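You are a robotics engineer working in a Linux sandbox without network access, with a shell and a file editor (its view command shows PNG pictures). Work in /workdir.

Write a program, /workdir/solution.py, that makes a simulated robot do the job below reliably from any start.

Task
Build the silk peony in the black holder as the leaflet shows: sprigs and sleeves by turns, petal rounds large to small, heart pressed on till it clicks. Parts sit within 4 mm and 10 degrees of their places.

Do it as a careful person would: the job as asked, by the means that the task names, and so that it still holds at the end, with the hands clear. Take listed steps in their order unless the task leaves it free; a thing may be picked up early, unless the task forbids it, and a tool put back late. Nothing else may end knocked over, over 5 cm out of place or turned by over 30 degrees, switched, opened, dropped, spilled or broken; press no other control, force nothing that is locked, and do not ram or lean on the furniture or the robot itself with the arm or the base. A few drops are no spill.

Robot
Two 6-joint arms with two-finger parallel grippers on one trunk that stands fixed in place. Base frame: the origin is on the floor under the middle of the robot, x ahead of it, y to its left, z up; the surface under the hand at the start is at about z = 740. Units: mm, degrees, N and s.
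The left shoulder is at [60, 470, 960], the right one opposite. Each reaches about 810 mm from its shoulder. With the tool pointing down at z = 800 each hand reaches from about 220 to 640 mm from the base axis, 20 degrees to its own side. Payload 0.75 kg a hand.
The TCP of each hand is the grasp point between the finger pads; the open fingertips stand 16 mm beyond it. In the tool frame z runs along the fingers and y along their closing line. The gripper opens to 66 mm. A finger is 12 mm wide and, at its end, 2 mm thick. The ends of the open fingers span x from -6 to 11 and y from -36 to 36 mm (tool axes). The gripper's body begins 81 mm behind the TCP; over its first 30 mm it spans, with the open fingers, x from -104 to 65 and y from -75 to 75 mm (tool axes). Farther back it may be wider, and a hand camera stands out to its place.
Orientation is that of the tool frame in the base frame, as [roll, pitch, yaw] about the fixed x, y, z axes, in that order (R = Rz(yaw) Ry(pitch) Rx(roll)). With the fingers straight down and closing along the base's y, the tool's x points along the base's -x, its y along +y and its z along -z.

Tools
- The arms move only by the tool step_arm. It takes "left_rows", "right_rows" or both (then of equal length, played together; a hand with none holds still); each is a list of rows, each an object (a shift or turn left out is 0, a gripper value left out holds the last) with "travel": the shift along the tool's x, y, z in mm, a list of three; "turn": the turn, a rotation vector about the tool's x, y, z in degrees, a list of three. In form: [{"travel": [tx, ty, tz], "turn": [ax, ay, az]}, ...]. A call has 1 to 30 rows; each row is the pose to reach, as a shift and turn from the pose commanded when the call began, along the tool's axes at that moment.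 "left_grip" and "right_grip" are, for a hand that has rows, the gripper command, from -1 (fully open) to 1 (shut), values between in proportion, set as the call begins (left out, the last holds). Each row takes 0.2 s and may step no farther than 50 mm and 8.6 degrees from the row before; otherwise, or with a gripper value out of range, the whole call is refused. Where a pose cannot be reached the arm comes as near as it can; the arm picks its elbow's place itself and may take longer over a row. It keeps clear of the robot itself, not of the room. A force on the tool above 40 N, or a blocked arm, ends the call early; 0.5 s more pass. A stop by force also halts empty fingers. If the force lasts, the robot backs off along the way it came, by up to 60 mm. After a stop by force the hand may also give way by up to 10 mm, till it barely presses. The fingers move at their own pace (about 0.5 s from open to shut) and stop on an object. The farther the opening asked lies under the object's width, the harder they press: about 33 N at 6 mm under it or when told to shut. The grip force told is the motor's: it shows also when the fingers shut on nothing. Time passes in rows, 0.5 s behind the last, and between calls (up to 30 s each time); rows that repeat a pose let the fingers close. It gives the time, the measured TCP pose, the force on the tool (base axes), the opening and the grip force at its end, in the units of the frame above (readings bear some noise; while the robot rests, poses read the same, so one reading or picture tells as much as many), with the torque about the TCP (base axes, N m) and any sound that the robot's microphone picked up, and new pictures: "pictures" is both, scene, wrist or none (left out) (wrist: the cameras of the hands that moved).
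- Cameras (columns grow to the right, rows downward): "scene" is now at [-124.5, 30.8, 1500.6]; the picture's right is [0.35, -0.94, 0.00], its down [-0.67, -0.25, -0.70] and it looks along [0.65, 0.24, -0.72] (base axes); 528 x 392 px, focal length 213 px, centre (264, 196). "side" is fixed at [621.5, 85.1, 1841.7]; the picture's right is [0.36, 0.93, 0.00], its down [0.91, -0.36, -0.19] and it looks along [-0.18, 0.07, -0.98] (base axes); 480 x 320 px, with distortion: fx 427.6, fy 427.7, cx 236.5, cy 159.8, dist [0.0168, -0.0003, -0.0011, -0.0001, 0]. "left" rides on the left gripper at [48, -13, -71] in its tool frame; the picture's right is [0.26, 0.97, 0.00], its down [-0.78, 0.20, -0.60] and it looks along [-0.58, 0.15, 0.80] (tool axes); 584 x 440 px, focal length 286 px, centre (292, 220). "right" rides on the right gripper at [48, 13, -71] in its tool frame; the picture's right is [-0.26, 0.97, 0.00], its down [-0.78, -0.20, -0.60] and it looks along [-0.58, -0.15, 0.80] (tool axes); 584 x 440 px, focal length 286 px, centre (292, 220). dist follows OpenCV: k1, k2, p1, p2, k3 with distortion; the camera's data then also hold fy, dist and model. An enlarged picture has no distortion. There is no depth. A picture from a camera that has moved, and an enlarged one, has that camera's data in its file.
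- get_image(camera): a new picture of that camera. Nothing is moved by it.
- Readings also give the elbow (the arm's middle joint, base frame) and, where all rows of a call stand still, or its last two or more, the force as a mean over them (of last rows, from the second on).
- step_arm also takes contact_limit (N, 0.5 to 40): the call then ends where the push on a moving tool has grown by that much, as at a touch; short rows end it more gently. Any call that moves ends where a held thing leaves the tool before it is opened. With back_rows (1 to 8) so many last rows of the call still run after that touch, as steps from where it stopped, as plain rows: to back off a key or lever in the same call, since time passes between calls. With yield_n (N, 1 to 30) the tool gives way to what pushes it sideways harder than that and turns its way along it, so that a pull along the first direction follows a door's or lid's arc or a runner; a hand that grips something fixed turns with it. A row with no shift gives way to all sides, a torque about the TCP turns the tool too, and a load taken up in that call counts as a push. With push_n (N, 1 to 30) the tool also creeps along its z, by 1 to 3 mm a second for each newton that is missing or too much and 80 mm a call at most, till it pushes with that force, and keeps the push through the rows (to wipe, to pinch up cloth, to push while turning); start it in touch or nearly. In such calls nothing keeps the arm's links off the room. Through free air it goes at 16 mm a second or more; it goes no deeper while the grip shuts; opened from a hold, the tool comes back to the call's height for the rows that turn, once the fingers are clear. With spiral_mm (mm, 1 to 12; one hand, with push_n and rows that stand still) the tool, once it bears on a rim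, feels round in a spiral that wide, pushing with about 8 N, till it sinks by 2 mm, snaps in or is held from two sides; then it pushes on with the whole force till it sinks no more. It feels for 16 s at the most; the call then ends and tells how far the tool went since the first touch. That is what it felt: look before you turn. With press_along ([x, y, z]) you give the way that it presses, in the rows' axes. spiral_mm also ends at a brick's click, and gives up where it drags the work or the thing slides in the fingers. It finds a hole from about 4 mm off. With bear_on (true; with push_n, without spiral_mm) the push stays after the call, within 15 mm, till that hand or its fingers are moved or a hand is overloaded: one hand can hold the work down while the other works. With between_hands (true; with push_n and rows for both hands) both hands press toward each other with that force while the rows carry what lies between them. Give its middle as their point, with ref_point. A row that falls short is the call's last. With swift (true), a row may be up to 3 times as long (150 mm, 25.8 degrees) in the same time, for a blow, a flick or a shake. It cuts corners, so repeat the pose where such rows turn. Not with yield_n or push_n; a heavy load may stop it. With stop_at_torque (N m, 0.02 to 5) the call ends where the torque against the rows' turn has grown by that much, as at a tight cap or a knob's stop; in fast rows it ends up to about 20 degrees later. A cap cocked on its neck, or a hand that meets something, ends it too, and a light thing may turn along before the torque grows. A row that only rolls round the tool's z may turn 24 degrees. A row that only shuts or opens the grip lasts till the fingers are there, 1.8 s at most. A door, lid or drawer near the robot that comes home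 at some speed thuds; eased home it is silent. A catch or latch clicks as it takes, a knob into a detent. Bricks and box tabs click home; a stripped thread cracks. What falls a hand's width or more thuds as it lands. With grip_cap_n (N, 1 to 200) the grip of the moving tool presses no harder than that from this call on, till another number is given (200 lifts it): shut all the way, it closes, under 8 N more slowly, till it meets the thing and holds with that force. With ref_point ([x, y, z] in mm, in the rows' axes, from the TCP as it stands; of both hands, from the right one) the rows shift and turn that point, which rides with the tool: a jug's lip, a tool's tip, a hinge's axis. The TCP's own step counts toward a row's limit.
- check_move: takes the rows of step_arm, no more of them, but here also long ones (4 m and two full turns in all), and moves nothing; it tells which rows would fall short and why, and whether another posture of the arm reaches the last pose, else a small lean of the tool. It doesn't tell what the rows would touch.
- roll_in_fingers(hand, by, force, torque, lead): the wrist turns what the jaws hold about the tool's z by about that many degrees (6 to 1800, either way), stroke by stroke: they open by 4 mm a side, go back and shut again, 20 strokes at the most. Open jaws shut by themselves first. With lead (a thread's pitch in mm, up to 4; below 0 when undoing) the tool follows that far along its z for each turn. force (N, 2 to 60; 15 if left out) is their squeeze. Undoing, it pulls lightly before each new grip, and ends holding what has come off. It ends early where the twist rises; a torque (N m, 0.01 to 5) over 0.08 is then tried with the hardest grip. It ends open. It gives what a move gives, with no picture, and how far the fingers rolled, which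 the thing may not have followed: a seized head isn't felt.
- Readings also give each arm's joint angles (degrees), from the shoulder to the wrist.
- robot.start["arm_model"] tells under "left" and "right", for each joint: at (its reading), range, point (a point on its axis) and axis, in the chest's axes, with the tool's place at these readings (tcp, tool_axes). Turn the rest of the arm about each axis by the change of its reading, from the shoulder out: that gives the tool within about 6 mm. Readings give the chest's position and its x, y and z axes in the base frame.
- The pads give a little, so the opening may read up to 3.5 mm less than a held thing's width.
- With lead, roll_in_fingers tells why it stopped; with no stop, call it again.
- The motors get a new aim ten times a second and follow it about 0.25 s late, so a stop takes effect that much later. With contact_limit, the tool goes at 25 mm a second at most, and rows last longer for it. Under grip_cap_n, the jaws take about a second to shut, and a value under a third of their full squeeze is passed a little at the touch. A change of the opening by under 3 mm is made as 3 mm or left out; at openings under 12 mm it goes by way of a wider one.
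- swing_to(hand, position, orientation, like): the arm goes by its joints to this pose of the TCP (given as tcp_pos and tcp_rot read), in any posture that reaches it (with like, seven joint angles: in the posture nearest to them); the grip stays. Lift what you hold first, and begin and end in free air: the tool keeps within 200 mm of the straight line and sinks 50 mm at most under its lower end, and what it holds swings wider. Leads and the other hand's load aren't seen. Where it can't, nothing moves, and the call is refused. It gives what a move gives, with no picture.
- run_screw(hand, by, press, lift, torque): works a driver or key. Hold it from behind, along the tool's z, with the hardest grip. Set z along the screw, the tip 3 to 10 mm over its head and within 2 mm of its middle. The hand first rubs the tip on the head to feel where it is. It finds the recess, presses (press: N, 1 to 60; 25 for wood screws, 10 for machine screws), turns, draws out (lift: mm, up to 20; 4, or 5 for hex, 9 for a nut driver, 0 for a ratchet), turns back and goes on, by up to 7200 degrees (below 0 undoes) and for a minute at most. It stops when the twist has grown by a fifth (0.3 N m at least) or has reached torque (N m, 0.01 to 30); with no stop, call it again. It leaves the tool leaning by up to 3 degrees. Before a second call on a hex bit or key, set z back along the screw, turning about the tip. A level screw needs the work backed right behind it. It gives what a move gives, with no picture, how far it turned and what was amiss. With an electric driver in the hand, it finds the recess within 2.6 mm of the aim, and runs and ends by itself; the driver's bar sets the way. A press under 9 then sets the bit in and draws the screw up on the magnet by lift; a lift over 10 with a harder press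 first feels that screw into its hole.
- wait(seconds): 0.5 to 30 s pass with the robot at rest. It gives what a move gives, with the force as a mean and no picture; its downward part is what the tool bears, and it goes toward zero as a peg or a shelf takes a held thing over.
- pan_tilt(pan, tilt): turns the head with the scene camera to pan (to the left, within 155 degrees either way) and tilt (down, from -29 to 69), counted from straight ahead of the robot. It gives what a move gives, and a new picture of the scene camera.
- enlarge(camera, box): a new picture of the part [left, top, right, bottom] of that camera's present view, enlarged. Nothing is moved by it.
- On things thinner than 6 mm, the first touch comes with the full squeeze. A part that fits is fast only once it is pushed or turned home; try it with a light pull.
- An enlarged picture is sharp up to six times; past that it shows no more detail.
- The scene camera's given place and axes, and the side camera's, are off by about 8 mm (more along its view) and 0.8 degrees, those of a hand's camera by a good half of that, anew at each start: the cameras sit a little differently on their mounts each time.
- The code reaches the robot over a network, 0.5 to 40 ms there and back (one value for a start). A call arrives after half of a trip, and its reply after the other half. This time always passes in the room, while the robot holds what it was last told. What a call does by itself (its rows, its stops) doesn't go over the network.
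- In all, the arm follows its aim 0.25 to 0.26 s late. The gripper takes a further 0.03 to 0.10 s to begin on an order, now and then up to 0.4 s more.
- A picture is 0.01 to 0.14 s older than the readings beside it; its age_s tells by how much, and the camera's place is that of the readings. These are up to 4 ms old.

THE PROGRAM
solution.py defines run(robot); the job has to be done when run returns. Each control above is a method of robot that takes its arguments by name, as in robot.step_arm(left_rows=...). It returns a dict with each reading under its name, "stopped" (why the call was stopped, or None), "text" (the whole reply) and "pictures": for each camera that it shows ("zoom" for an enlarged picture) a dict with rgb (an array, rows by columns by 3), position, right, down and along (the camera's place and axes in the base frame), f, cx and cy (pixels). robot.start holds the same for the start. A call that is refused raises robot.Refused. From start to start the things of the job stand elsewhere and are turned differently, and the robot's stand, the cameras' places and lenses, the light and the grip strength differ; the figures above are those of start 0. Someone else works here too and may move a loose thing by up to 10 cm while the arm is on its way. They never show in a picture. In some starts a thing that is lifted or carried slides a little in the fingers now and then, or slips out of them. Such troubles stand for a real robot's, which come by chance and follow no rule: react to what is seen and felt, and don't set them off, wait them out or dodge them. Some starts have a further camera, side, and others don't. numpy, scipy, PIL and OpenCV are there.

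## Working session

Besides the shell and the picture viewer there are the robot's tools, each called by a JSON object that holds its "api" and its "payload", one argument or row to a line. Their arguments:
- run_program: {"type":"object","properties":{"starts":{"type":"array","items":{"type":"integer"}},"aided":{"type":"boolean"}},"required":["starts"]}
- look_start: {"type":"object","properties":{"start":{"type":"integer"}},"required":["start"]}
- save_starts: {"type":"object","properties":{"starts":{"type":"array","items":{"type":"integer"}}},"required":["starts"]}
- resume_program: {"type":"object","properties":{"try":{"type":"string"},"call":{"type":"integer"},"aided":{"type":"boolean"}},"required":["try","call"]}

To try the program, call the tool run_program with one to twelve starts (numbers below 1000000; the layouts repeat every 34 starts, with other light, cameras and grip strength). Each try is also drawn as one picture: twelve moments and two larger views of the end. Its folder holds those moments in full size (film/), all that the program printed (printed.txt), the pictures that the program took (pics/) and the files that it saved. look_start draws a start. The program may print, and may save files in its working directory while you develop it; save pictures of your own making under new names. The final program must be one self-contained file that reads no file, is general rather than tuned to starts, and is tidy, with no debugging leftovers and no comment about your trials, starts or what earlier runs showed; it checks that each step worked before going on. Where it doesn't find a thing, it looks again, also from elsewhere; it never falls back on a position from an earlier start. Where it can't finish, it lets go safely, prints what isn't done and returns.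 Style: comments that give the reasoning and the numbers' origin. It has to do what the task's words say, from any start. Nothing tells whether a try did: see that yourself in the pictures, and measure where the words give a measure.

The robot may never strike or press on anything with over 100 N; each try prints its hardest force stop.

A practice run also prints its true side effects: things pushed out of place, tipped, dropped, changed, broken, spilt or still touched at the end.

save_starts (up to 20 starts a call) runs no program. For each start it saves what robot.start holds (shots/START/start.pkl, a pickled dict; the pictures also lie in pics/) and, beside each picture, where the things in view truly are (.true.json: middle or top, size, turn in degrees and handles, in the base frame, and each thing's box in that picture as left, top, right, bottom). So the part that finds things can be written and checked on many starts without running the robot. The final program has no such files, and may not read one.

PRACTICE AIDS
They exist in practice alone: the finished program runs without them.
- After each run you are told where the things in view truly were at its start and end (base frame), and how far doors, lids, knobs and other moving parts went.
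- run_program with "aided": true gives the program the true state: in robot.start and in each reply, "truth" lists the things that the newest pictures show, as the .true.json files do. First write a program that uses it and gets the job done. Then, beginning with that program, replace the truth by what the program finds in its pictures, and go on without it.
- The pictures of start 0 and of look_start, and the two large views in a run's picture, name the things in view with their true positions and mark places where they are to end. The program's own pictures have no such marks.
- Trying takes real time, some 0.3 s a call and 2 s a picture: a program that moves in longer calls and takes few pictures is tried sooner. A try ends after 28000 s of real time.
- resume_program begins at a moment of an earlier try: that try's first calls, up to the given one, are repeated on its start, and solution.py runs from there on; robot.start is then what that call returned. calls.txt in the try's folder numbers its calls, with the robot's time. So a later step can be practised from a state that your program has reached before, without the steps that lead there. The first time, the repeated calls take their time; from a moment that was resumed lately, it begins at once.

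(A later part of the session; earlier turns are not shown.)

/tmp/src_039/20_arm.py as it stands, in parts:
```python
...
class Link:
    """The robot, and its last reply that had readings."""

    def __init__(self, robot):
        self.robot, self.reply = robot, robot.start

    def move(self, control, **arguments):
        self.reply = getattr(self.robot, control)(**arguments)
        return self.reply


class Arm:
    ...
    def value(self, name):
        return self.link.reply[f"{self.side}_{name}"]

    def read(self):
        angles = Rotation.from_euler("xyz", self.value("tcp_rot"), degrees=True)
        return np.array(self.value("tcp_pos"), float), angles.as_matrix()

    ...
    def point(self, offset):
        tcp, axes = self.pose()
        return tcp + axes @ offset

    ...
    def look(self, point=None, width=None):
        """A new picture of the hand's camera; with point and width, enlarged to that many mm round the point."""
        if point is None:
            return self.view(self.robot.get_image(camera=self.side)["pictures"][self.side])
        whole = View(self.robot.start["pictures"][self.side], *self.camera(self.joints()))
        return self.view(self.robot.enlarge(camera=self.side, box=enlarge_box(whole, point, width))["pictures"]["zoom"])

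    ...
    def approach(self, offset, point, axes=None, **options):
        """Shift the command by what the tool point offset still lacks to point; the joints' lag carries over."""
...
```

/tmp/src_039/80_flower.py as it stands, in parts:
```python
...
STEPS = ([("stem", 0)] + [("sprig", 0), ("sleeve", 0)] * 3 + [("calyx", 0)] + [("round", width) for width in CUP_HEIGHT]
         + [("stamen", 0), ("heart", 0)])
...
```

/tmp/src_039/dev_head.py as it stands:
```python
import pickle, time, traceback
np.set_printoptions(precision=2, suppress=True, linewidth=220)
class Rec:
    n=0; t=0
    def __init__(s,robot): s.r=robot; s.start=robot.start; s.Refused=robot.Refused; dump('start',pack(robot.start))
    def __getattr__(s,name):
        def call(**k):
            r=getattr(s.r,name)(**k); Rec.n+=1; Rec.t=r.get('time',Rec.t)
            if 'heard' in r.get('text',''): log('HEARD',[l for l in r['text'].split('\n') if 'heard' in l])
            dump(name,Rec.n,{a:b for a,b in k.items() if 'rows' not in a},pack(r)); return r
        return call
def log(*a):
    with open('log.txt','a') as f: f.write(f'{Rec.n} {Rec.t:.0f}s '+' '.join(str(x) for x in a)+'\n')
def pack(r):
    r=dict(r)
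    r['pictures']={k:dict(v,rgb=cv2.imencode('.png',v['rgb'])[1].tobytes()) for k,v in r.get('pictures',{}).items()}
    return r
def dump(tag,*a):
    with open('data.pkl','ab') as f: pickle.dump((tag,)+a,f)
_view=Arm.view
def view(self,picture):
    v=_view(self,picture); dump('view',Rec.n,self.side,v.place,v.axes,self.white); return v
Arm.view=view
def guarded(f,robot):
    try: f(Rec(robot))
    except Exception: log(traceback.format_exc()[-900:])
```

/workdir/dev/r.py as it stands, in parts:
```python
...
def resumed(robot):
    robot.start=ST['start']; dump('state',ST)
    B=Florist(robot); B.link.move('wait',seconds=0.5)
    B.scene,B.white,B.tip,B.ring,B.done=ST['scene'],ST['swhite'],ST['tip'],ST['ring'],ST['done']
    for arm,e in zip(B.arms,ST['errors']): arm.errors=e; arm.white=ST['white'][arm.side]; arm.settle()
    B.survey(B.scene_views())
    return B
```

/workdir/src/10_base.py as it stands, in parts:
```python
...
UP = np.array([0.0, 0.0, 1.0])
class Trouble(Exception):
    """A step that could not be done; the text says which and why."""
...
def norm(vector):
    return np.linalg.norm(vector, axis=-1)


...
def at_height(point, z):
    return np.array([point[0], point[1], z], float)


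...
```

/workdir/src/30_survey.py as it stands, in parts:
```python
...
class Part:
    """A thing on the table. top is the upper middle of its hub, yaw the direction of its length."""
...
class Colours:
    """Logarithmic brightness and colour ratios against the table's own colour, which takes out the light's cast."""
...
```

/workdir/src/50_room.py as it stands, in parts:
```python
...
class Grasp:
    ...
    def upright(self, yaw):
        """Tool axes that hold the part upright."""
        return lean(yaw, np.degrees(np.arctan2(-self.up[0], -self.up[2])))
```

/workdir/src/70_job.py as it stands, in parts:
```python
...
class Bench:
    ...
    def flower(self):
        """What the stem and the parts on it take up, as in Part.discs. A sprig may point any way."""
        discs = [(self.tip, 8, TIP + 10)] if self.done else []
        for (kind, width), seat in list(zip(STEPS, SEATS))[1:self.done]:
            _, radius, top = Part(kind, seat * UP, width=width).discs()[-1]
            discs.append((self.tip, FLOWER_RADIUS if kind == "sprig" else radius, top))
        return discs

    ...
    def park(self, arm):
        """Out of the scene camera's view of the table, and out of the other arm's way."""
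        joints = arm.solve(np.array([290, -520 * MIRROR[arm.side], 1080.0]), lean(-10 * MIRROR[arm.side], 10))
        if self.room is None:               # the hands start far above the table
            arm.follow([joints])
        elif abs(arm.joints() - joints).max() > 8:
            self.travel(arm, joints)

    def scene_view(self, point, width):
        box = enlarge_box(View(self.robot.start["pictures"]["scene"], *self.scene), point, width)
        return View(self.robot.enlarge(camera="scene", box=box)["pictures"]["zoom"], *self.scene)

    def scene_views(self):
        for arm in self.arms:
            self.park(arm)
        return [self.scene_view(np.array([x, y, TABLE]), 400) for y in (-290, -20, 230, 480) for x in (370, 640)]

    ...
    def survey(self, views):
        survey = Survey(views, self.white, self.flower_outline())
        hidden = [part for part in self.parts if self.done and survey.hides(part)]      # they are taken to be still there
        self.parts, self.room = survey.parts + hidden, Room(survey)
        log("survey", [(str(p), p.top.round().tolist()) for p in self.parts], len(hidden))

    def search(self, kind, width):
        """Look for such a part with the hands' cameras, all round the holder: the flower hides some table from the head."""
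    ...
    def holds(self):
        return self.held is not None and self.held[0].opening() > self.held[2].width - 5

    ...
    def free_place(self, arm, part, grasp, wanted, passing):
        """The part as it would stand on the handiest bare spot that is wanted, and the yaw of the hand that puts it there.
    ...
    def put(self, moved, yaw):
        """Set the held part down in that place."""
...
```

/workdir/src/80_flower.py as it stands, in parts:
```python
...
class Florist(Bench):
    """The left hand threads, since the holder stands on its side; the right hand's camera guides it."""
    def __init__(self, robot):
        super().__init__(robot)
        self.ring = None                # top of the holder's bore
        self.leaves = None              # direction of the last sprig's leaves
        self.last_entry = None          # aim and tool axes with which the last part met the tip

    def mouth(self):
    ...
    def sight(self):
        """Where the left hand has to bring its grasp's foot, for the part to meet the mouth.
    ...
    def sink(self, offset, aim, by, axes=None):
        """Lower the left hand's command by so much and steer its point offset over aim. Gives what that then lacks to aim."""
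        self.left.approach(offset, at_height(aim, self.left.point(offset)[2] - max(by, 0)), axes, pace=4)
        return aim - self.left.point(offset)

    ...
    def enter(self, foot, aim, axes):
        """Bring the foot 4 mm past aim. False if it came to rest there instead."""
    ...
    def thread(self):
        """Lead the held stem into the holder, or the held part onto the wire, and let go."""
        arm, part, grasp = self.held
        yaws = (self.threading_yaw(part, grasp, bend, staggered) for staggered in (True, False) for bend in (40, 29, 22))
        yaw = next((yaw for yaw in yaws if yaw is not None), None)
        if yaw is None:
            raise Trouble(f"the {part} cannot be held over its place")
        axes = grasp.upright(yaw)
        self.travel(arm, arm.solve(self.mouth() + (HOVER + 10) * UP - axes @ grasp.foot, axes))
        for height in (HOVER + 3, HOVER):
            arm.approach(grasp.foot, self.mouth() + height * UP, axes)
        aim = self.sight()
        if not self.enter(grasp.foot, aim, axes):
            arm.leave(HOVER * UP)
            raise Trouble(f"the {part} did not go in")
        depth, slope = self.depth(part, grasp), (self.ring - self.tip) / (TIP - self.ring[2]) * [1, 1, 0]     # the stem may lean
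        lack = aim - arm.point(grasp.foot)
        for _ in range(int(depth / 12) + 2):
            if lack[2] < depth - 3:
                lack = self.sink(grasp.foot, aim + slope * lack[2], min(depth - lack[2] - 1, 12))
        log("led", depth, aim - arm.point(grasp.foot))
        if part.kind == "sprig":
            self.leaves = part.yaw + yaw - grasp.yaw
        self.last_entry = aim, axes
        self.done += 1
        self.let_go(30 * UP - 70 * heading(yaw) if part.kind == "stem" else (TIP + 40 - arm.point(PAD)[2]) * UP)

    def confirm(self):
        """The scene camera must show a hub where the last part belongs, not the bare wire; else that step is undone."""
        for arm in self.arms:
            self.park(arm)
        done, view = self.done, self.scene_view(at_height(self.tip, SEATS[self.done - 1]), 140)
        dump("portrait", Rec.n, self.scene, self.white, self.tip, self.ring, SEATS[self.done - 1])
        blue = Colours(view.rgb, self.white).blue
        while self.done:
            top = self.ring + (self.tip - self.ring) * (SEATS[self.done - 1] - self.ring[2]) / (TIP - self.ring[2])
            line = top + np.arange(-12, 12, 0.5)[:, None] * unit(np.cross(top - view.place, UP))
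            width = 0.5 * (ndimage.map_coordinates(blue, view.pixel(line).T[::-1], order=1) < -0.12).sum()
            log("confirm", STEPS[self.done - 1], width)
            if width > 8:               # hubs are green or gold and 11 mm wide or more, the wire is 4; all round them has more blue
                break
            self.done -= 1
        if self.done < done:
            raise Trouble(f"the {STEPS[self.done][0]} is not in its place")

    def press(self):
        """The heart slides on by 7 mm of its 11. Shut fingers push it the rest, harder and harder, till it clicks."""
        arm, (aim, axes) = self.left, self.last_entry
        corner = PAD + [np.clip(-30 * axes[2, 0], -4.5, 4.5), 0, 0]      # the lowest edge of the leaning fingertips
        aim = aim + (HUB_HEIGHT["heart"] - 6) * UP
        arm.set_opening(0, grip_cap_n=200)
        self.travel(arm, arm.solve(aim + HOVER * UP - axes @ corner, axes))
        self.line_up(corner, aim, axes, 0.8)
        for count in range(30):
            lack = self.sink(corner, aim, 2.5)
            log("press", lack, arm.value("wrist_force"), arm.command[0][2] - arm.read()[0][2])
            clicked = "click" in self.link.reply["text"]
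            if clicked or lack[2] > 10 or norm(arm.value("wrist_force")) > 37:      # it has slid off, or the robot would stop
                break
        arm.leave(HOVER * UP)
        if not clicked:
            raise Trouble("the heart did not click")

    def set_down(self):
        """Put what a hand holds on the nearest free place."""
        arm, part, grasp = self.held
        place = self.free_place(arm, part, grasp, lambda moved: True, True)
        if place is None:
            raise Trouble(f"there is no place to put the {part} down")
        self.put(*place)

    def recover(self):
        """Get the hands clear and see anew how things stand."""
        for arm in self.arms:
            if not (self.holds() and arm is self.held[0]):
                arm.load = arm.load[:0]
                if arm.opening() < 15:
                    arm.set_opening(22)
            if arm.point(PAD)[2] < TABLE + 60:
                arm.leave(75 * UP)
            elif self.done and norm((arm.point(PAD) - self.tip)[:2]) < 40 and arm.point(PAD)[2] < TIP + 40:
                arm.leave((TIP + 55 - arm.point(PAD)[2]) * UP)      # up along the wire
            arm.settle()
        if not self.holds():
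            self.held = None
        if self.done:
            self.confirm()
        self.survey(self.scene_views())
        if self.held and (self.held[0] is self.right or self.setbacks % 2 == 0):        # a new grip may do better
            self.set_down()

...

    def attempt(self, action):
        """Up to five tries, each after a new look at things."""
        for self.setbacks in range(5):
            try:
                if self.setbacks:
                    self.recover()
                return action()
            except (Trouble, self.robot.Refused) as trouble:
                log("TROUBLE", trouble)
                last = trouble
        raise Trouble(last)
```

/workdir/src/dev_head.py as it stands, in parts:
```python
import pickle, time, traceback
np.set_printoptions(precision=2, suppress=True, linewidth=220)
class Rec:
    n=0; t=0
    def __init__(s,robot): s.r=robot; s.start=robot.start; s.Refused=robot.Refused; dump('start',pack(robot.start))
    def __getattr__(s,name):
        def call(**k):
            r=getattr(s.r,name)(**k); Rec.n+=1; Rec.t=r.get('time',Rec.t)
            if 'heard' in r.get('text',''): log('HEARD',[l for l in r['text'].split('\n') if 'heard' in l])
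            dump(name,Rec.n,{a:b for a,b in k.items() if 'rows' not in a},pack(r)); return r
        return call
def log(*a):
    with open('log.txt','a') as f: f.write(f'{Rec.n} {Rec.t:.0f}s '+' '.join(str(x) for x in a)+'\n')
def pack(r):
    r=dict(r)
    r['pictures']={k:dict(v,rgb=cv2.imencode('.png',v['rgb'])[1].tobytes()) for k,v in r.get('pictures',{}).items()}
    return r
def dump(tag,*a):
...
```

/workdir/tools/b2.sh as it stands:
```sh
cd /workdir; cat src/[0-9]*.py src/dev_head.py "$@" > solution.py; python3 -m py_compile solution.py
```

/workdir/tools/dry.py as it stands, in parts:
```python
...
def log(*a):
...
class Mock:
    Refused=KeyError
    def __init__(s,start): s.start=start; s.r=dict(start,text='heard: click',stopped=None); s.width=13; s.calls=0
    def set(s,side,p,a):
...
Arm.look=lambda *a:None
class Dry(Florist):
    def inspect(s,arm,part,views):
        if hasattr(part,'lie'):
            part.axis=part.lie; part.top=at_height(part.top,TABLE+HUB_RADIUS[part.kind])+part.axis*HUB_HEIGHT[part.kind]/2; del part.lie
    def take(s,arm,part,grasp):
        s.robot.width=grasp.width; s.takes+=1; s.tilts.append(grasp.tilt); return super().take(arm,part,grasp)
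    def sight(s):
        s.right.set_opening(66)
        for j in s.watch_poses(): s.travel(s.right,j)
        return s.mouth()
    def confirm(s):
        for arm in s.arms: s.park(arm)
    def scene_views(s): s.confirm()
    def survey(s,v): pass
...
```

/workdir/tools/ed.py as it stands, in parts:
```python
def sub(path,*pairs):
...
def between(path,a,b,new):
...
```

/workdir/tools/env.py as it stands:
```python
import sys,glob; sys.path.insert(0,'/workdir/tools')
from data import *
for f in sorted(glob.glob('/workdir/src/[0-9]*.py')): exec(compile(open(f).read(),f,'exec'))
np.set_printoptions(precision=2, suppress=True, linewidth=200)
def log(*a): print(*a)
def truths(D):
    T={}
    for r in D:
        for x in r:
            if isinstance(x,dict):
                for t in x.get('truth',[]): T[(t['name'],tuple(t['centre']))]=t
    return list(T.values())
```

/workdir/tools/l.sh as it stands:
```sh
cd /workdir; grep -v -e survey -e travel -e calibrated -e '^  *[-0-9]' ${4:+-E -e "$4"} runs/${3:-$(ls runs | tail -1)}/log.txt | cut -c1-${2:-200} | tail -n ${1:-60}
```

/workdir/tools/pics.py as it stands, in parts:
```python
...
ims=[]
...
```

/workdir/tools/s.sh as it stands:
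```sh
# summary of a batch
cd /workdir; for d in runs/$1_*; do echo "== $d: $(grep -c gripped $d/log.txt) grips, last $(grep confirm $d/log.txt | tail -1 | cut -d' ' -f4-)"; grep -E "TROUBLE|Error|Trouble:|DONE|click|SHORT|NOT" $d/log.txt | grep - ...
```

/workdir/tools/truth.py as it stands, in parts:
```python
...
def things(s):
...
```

{"api": "resume_program", "payload": {
  "try": "042_start11",
  "call": 1188,
  "aided": true
}}

```text
start 11: the program ran to its end; ended at 1794 s after 143 calls; force stops 0; side effects: peony stamens is still touched; peony heart is still touched; picture: runs/048_start11/film.png
truly, at the start (base frame, mm): stem holder middle [455.0, 14.0, 760.0], turned 0.0 degrees; flower stem middle [297.0, 137.0, 757.0], turned -178.0 degrees; leaf sprig middle [393.0, -245.0, 746.0], turned -90.0 degrees; stem sleeve middle [441.0, 87.0, 751.0], turned 168.0 degrees; leaf sprig middle [459.0, -280.0, 746.0], turned -95.0 degrees; stem sleeve middle [355.0, -180.0, 751.0], turned -14.0 degrees; leaf sprig middle [577.0, -277.0, 746.0], turned 126.0 degrees; stem sleeve middle [269.0, -360.0, 751.0], turned 133.0 degrees; calyx middle [361.0, -351.0, 746.0], turned 104.0 degrees; petal round middle [589.0, 400.0, 747.0], turned -179.0 degrees; petal round middle [433.0, 197.0, 751.0], turned 25.0 degrees; petal round middle [389.0, 363.0, 754.0], turned -115.0 degrees; petal round middle [614.0, 264.0, 754.0], turned 22.0 degrees; petal round middle [574.0, -20.0, 753.0], turned -85.0 degrees; petal round middle [414.0, -110.0, 752.0], turned -134.0 degrees; petal round middle [529.0, -118.0, 750.0], turned 33.0 degrees
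truly, at the end (base frame, mm): stem holder middle [455.0, 14.0, 760.0], turned 0.0 degrees; leaf sprig middle [455.0, 14.0, 825.0], turned -47.0 degrees; leaf sprig middle [455.0, 14.0, 856.0], turned -173.0 degrees; leaf sprig middle [455.0, 14.0, 887.0], turned -114.0 degrees; petal round middle [454.0, 14.0, 930.0], turned 141.0 degrees; petal round middle [455.0, 14.0, 943.0], turned 36.0 degrees; petal round middle [455.0, 14.0, 953.0], turned -117.0 degrees; petal round middle [454.0, 14.0, 961.0], turned -7.0 degrees; petal round middle [455.0, 14.0, 967.0], turned -66.0 degrees; petal round middle [455.0, 14.0, 973.0], turned -114.0 degrees; petal round middle [455.0, 14.0, 978.0], turned 47.0 degrees; stamen ring middle [455.0, 14.0, 984.0], turned 20.0 degrees; flower heart middle [455.0, 14.0, 994.0], turned 48.0 degrees; small parts board middle [314.0, -175.0, 747.0], turned -90.0 degrees; stem rest middle [297.0, 166.0, 750.0], turned -179.0 degrees; leaflet middle [767.0, -23.0, 873.0], turned -95.0 degrees
```

```bash
cd /workdir && sh tools/l.sh 66 200; python3 tools/pics.py $(ls runs | tail -1) 5 0.48 right 80-200 1.4
```

```text
13 1670s relocate heart right [ 361.07 -257.91  756.  ] [307.  -3. 756.] 65.16247300133583
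18 1680s outline heart [ 360.75 -257.54  754.9 ] [-0.05 -0.    1.  ] 0.14158440487572044
18 1680s inspect heart [ 360.75 -257.54  754.9 ] [-0.32  0.38 -1.1 ] 0.14158440487572044
25 1687s down [ 0.03 -0.95  0.31] [-0.04  0.25  0.26] [4.4 4.5 4.  3.9 4.4 5.2 5.4]
26 1688s gripped heart 14.8 20.162473001335826 18 [-0.31  0.   -0.95] [ 8.23 -0.   25.28]
35 1699s down [-0.19 -0.24 -0.39] [ 0.08  0.09 -0.31] [3.5 3.6 2.8 2.4 3.3 3.5 3.8]
43 1715s outline heart [307.69  -0.44 755.65] [-0.02  0.07  1.  ] 0.1900225239534359
43 1715s inspect heart [307.69  -0.44 755.65] [ 0.69  2.56 -0.35] 0.1900225239534359
50 1722s down [ 0.5  -0.42  1.59] [-0.18 -0.29  0.08] [4.2 4.6 4.8 4.3 3.7 5.1 4.2]
51 1722s gripped heart 14.8 -62.426493567751805 30 [-0.51  0.   -0.86] [10.45  0.   23.54]
56 1730s watch [(35, 205), (115, 205)]
62 1741s sight heart mouth [ 0.29 -0.78  0.02] 0.17 end [ 0.5  -1.93  0.87] 0.18
79 1755s above 11 [ 0.35  0.15 -1.93]
80 1756s enter [ 0.22  0.49 -2.94] [-2.9, 2.8, -1.5]
81 1757s enter [-0.58  1.52 -2.77] [7.5, -7.6, 5.3]
82 1758s enter [0.2  0.61 3.66] [8.2, -10.3, 4.8]
83 1758s enter [0.17 0.38 5.65] [8.6, -10.6, 3.5]
83 1758s led 4.527069504769905 [0.17 0.38 5.65]
87 1764s before [('flower stem', [455.0, 14.0, 868.0], 0), ('stamen ring', [455.0, 14.0, 976.0], 0), ('flower heart', [455.0, 14.0, 988.0], 1)]
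88 1764s press [-0.36  0.26  6.54] [8.5, -9.7, 4.1] 17.0 14.8
89 1765s press [-0.96  0.9   6.8 ] [11.0, -12.7, 8.7] 14.8 14.8
90 1766s press [-0.25 -0.    6.86] [11.7, -13.3, 9.4] 12.4 14.8
92 1766s press [ 0.07 -0.2   6.83] [9.3, -12.0, 9.5] 9.9 14.8
93 1767s press [-0.08 -0.03  6.81] [9.5, -9.3, 9.6] 7.4 14.8
94 1768s press [-0.17  0.07  6.88] [10.1, -11.0, 10.6] 5.0 14.8
96 1768s press [-0.55  0.47  6.95] [9.4, -10.8, 11.6] 2.6 14.8
97 1769s press [ 0.1  -0.27  7.02] [10.0, -10.5, 12.6] 0.2 14.8
98 1770s press [-0.6   0.57  7.08] [8.3, -10.8, 12.9] -2.2 14.8
100 1771s press [-0.56  0.59  7.15] [8.0, -9.7, 14.9] -4.6 14.8
101 1771s press [-0.01 -0.14  7.32] [9.6, -10.4, 15.6] -6.9 14.8
102 1772s press [-0.09  0.06  7.48] [8.4, -10.3, 16.3] -9.2 14.8
104 1773s press [-0.44  0.42  7.56] [9.1, -9.2, 17.0] -11.6 14.8
105 1774s HEARD ['heard: snap']
105 1774s press [0.   0.19 8.04] [6.1, -6.4, 17.0] -13.6 14.8
106 1774s press [-0.    0.22  8.09] [7.0, -8.8, 19.0] -16.0 14.8
108 1775s press [-0.15  0.39  8.16] [8.3, -8.6, 19.5] -18.4 14.8
109 1776s press [-0.46  0.72  8.11] [7.5, -8.6, 20.8] -20.9 14.8
110 1776s press [-0.41  0.64  8.17] [7.3, -9.0, 22.8] -23.3 14.8
112 1777s press [ 0.11 -0.06  8.33] [8.0, -8.3, 23.7] -25.6 14.8
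113 1778s press [-0.24  0.31  8.3 ] [6.8, -7.7, 22.4] -28.1 14.8
114 1779s press [-0.64  0.84  8.25] [8.7, -10.6, 26.3] -30.6 14.8
116 1779s press [-0.32  0.54  8.31] [8.6, -10.6, 26.9] -33.0 14.8
117 1780s press [-0.23  0.27  8.35] [8.5, -10.3, 28.8] -35.4 14.8
118 1781s press [-0.35  0.41  8.33] [6.7, -8.0, 27.6] -37.9 14.8
120 1782s press [-0.77  1.07  8.26] [9.9, -11.2, 30.6] -40.4 14.8
121 1782s press [-0.22  0.69  8.42] [10.0, -11.0, 33.1] -42.7 14.8
122 1783s press [-0.1   0.49  8.47] [9.8, -11.4, 34.2] -45.1 14.8
125 1783s pressed [('stamen ring', [455.0, 14.0, 976.0], 0), ('flower heart', [454.0, 15.0, 986.0], 4)]
126 1784s ease [ 0.22 -0.04  8.69] [5.2, -5.7, 27.7] -40.9
127 1784s ease [ 1.62 -1.53  8.45] [-0.7, 0.3, 24.5] -37.2
128 1785s ease [ 3.06 -3.36  8.49] [-8.9, 10.0, 16.2] -33.3
129 1786s ease [ 0.91 -0.82  8.27] [-8.8, 8.7, 15.1] -29.6
130 1786s ease [ 0.11 -0.31  8.44] [-9.4, 7.3, 12.9] -25.5
131 1787s ease [ 0.22 -0.64  8.39] [-7.9, 8.2, 11.5] -21.6
132 1788s ease [ 0.15 -0.61  8.36] [-7.8, 8.6, 10.1] -17.7
133 1789s ease [ 0.17 -0.78  8.42] [-7.7, 8.4, 8.8] -13.7
134 1789s ease [ 0.15 -0.68  8.16] [-8.1, 9.3, 6.7] -10.0
135 1790s ease [ 0.71 -1.38  8.13] [-8.5, 9.6, 4.3] -6.1
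136 1791s ease [ 0.24 -0.85  7.99] [-7.9, 10.5, 1.9] -2.3
137 1792s ease [-0.13 -0.51  8.24] [-8.7, 12.1, -0.2] 1.9
138 1792s ease [ 0.11 -0.58  8.2 ] [-9.6, 12.9, -2.8] 5.8
139 1793s ease [ 0.42 -0.57  8.15] [-10.1, 12.9, -5.1] 9.7
140 1794s ease [ 0.75 -0.3   5.56] [-10.5, 13.1, -4.7] 11.1
141 1794s ease [0.15 0.31 0.66] [-10.5, 13.2, -5.2] 10.2
143 1794s pulled [('stamen ring', [455.0, 14.0, 984.0], 0), ('flower heart', [455.0, 14.0, 994.0], 0)]
15
```

View /workdir/view/a.png

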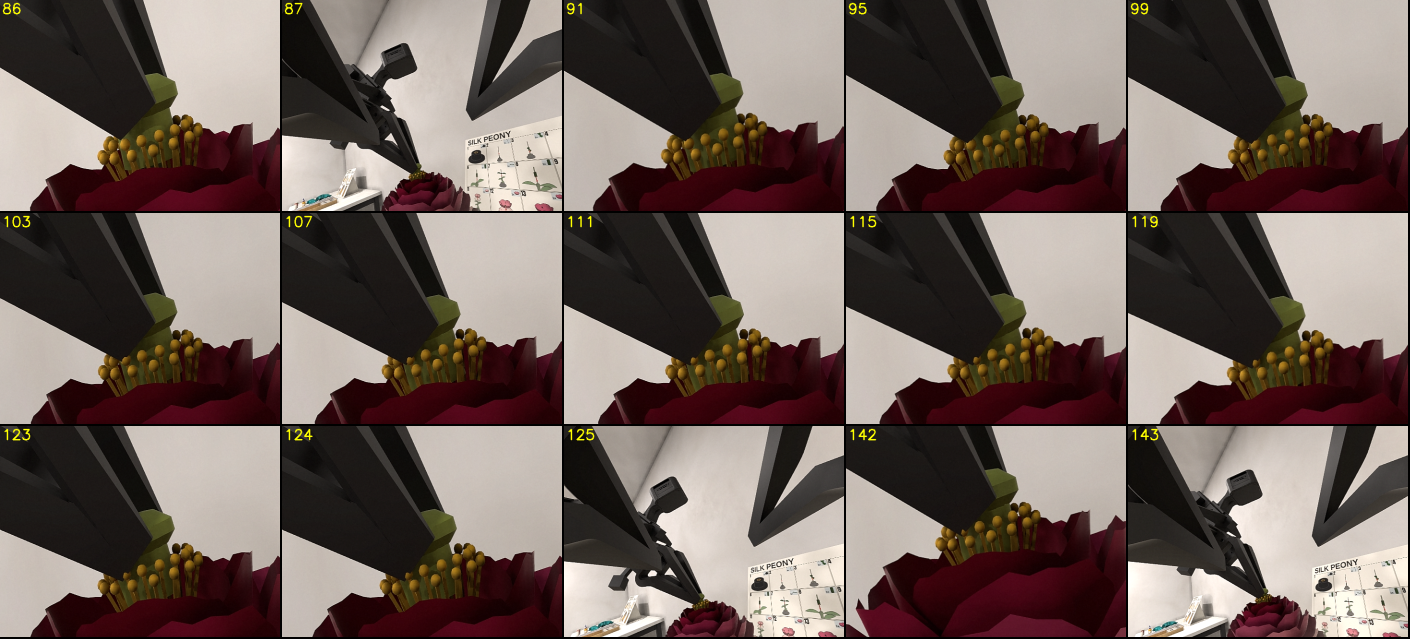

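```bash
cd /workdir && cat > /tmp/e1.py <<'E'
exec(open('/workdir/tools/ed.py').read())
sub('20_arm.py',
'''    """The robot, and its last reply that had readings."""

    def __init__(self, robot):
        self.robot, self.reply = robot, robot.start
''','''    """The robot, its last reply that had readings, and whether a click has been heard."""

    def __init__(self, robot):
        self.robot, self.reply, self.clicked = robot, robot.start, False
''',
'''(**arguments)
        return self.reply''','''(**arguments)
        self.clicked |= bool(re.search("heard:.*(snap|click)", self.reply["text"]))
        return self.reply''')
sub('80_flower.py',
'''        self.last_entry = None          # aim and tool axes with which the last part met the tip
''','',
'''        aim = self.sight()
''','''        aim, self.link.clicked = self.sight(), False
''',
'''        self.last_entry = aim, axes
''','''        if part.kind == "heart":
            self.press(grasp.foot, aim)
''',
'''        if not self.enter(grasp.foot, aim, axes):
''','''        if not self.enter(grasp.foot, aim, axes) and not self.link.clicked:
''',
'''        for arm in self.arms:
            if not (self.holds()''','''        for arm in self.arms:
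            if not (self.holds()''',
)
between('80_flower.py','    def press(self):','    def set_down(self):','''    def petals_shown(self):
        """The share of the watching camera's picture of the tip that the petals fill."""
        return Colours(self.right.look(self.tip, 105).rgb, self.right.white)["pink"].mean()

    def press(self, foot, aim):
        """Push the heart home, harder and harder, till it clicks. It catches only if it is straight, so the fingers keep hold."""
        arm = self.left
        for _ in range(36):             # a newton a step; push fits take up to 25 N, and the robot stops at 40
            if self.link.clicked or norm(arm.value("wrist_force")) > 37:
                break
            lack = self.sink(foot, aim, 2.5)
            log("press", lack, arm.value("wrist_force"), round(arm.command[0][2] - arm.read()[0][2]))
        # Ease off with the stem upright. If nothing was heard, a light pull tells: a heart that is fast lifts the flower.
        before, goal = self.petals_shown(), aim + self.ring - self.tip
        goal[2] = arm.point(foot)[2] + (1 if self.link.clicked else 7)
        for _ in range(36):
            if arm.point(foot)[2] < goal[2]:
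                lack = arm.approach(foot, at_height(goal, arm.point(foot)[2] + 3))
        log("eased", lack, goal - arm.point(foot), self.petals_shown() - before)
        if not self.link.clicked and self.petals_shown() < before + 0.03:       # 7 mm make about 0.06
            raise Trouble("the heart did not click")

''')
between('80_flower.py','    def attempt(self, action):',None,'''    def attempt(self, action):
        """Up to five tries, each after a new look at things."""
        for self.setbacks in range(5):
            try:
                if self.setbacks:
                    self.recover()
                return action()
            except (Trouble, self.robot.Refused) as trouble:
                log("TROUBLE", trouble)
                last = trouble
        raise Trouble(last)

    def give_up(self):
        """Put down what is held and take the hands away, as far as that still works."""
        for action in (self.recover, self.set_down, self.park_both):
            try:
                action()
            except (Trouble, self.robot.Refused) as trouble:
                print(f"While letting go: {trouble}.")


def run(robot):
    florist = Florist(robot)
    try:
        florist.attempt(florist.calibrate)
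        for _ in range(2 * len(STEPS)):     # a step that is found undone is done again, but not for ever
            florist.attempt(florist.step)
            if florist.done == len(STEPS):
                print("The peony is built, and its heart has clicked home.")
                return
        raise Trouble("parts keep coming off")
    except Trouble as trouble:
        florist.give_up()
        print(f"Not finished: {trouble}. Still to go on:", ", ".join(str(Part(kind, UP, width=width)) for kind, width in STEPS[florist.done:]))
''')
sub('80_flower.py',
'''        for arm in self.arms:
            self.park(arm)
        done, view''','''        self.park_both()
        done, view''',
'''        """Put what a hand holds on the nearest free place."""
        arm, part, grasp = self.held
        place = self.free_place(arm, part, grasp, lambda moved: True, True)
        if place is None:
            raise Trouble(f"there is no place to put the {part} down")
        self.put(*place)
''','''        """Put what a hand holds, if anything, on the nearest free place."""
        if self.held:
            place = self.free_place(*self.held, lambda moved: True, True)
            if place is None:
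                raise Trouble(f"there is no place to put the {self.held[1]} down")
            self.put(*place)
''',
'''        self.survey(self.scene_views())
        if self.held and''','''        if self.room:
            self.survey(self.scene_views())
        if self.held and''')
sub('70_job.py',
'''    def scene_view(self, point, width):''','''    def park_both(self):
        for arm in self.arms:
            self.park(arm)

    def scene_view(self, point, width):''',
'''        for arm in self.arms:
            self.park(arm)
        return [self.scene_view''','''        self.park_both()
        return [self.scene_view''')
E
python3 /tmp/e1.py; cat > dev/f1.py <<'E'
main=run
def print(*a): log('PRINT',*a)
def run(robot): guarded(main,robot)
E
cat > dev/r1.py <<'E'
def main(robot):
    B=resumed(robot)
    while B.done<len(STEPS): B.attempt(B.step)
    log('DONE')
def run(robot): guarded(main,robot)
E
cat > dev/r2.py <<'E'
_move=Link.move
def move(self,control,**k):
    r=_move(self,control,**k); self.clicked=False; return r
Link.move=move
E
sed -i 's/DONE|click/DONE|PRINT|HEARD/' tools/s.sh; sed -i "s/text='heard: click'/text='heard: snap'/; /B.attempt(B.press)/d" tools/dry.py
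sed -i "s/^class Dry(Florist):/class Dry(Florist):\n    def press(s,*a): pass/" tools/dry.py
sh tools/b2.sh dev/r.py dev/r1.py dev/r2.py
```

```text
(no output)
```

{"api": "resume_program", "payload": {
  "try": "042_start11",
  "call": 1188
}}

```text
start 11: the program ran to its end; ended at 1801 s after 137 calls; force stops 0; side effects: none; picture: runs/049_start11/film.png
truly, at the start (base frame, mm): stem holder middle [455.0, 14.0, 760.0], turned 0.0 degrees; flower stem middle [297.0, 137.0, 757.0], turned -178.0 degrees; leaf sprig middle [393.0, -245.0, 746.0], turned -90.0 degrees; stem sleeve middle [441.0, 87.0, 751.0], turned 168.0 degrees; leaf sprig middle [459.0, -280.0, 746.0], turned -95.0 degrees; stem sleeve middle [355.0, -180.0, 751.0], turned -14.0 degrees; leaf sprig middle [577.0, -277.0, 746.0], turned 126.0 degrees; stem sleeve middle [269.0, -360.0, 751.0], turned 133.0 degrees; calyx middle [361.0, -351.0, 746.0], turned 104.0 degrees; petal round middle [589.0, 400.0, 747.0], turned -179.0 degrees; petal round middle [433.0, 197.0, 751.0], turned 25.0 degrees; petal round middle [389.0, 363.0, 754.0], turned -115.0 degrees; petal round middle [614.0, 264.0, 754.0], turned 22.0 degrees; petal round middle [574.0, -20.0, 753.0], turned -85.0 degrees; petal round middle [414.0, -110.0, 752.0], turned -134.0 degrees; petal round middle [529.0, -118.0, 750.0], turned 33.0 degrees
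truly, at the end (base frame, mm): stem holder middle [455.0, 14.0, 760.0], turned 0.0 degrees; leaf sprig middle [455.0, 14.0, 818.0], turned -46.0 degrees; stem sleeve middle [455.0, 15.0, 863.0], turned -167.0 degrees; leaf sprig middle [455.0, 14.0, 849.0], turned -173.0 degrees; leaf sprig middle [455.0, 14.0, 879.0], turned -113.0 degrees; petal round middle [454.0, 14.0, 923.0], turned 141.0 degrees; petal round middle [455.0, 14.0, 935.0], turned 37.0 degrees; petal round middle [454.0, 14.0, 945.0], turned -116.0 degrees; petal round middle [454.0, 14.0, 953.0], turned -7.0 degrees; petal round middle [455.0, 14.0, 959.0], turned -65.0 degrees; petal round middle [455.0, 14.0, 965.0], turned -113.0 degrees; petal round middle [455.0, 14.0, 971.0], turned 48.0 degrees; stamen ring middle [455.0, 14.0, 976.0], turned 20.0 degrees; flower heart middle [455.0, 14.0, 987.0], turned 49.0 degrees; iron handle middle [379.0, -494.0, 757.0], turned -90.0 degrees; iron handle middle [379.0, -546.0, 757.0], turned -90.0 degrees
```

```bash
cd /workdir && sh tools/l.sh 45 200 "" "s press" | tail -12; sh tools/b2.sh dev/f1.py
```

```text
54 1729s watch [(35, 205), (115, 205)]
60 1739s sight heart mouth [ 0.46 -0.69 -0.16] 0.16 end [ 0.67 -1.2   0.01] 0.1
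70 1748s above 4 [ 0.43 -0.1  -2.42]
71 1749s enter [ 0.   -0.07 -0.63] [10.9, -14.4, 3.2]
72 1750s enter [-0.43 -0.14  0.96] [10.8, -13.4, 3.9]
73 1751s enter [-0.23 -0.14  3.66] [10.7, -13.5, 4.1]
74 1751s enter [-0.16 -0.21  5.45] [10.7, -12.5, 3.1]
74 1751s led 6.576673476424242 [-0.16 -0.21  5.45]
90 1763s HEARD ['heard: snap']
131 1791s eased [ 0.31  0.02 -0.2 ] [ 0.31  0.02 -2.47] 0.10698163138231631
137 1801s confirm ('heart', 0) 19.5
137 1801s DONE
```

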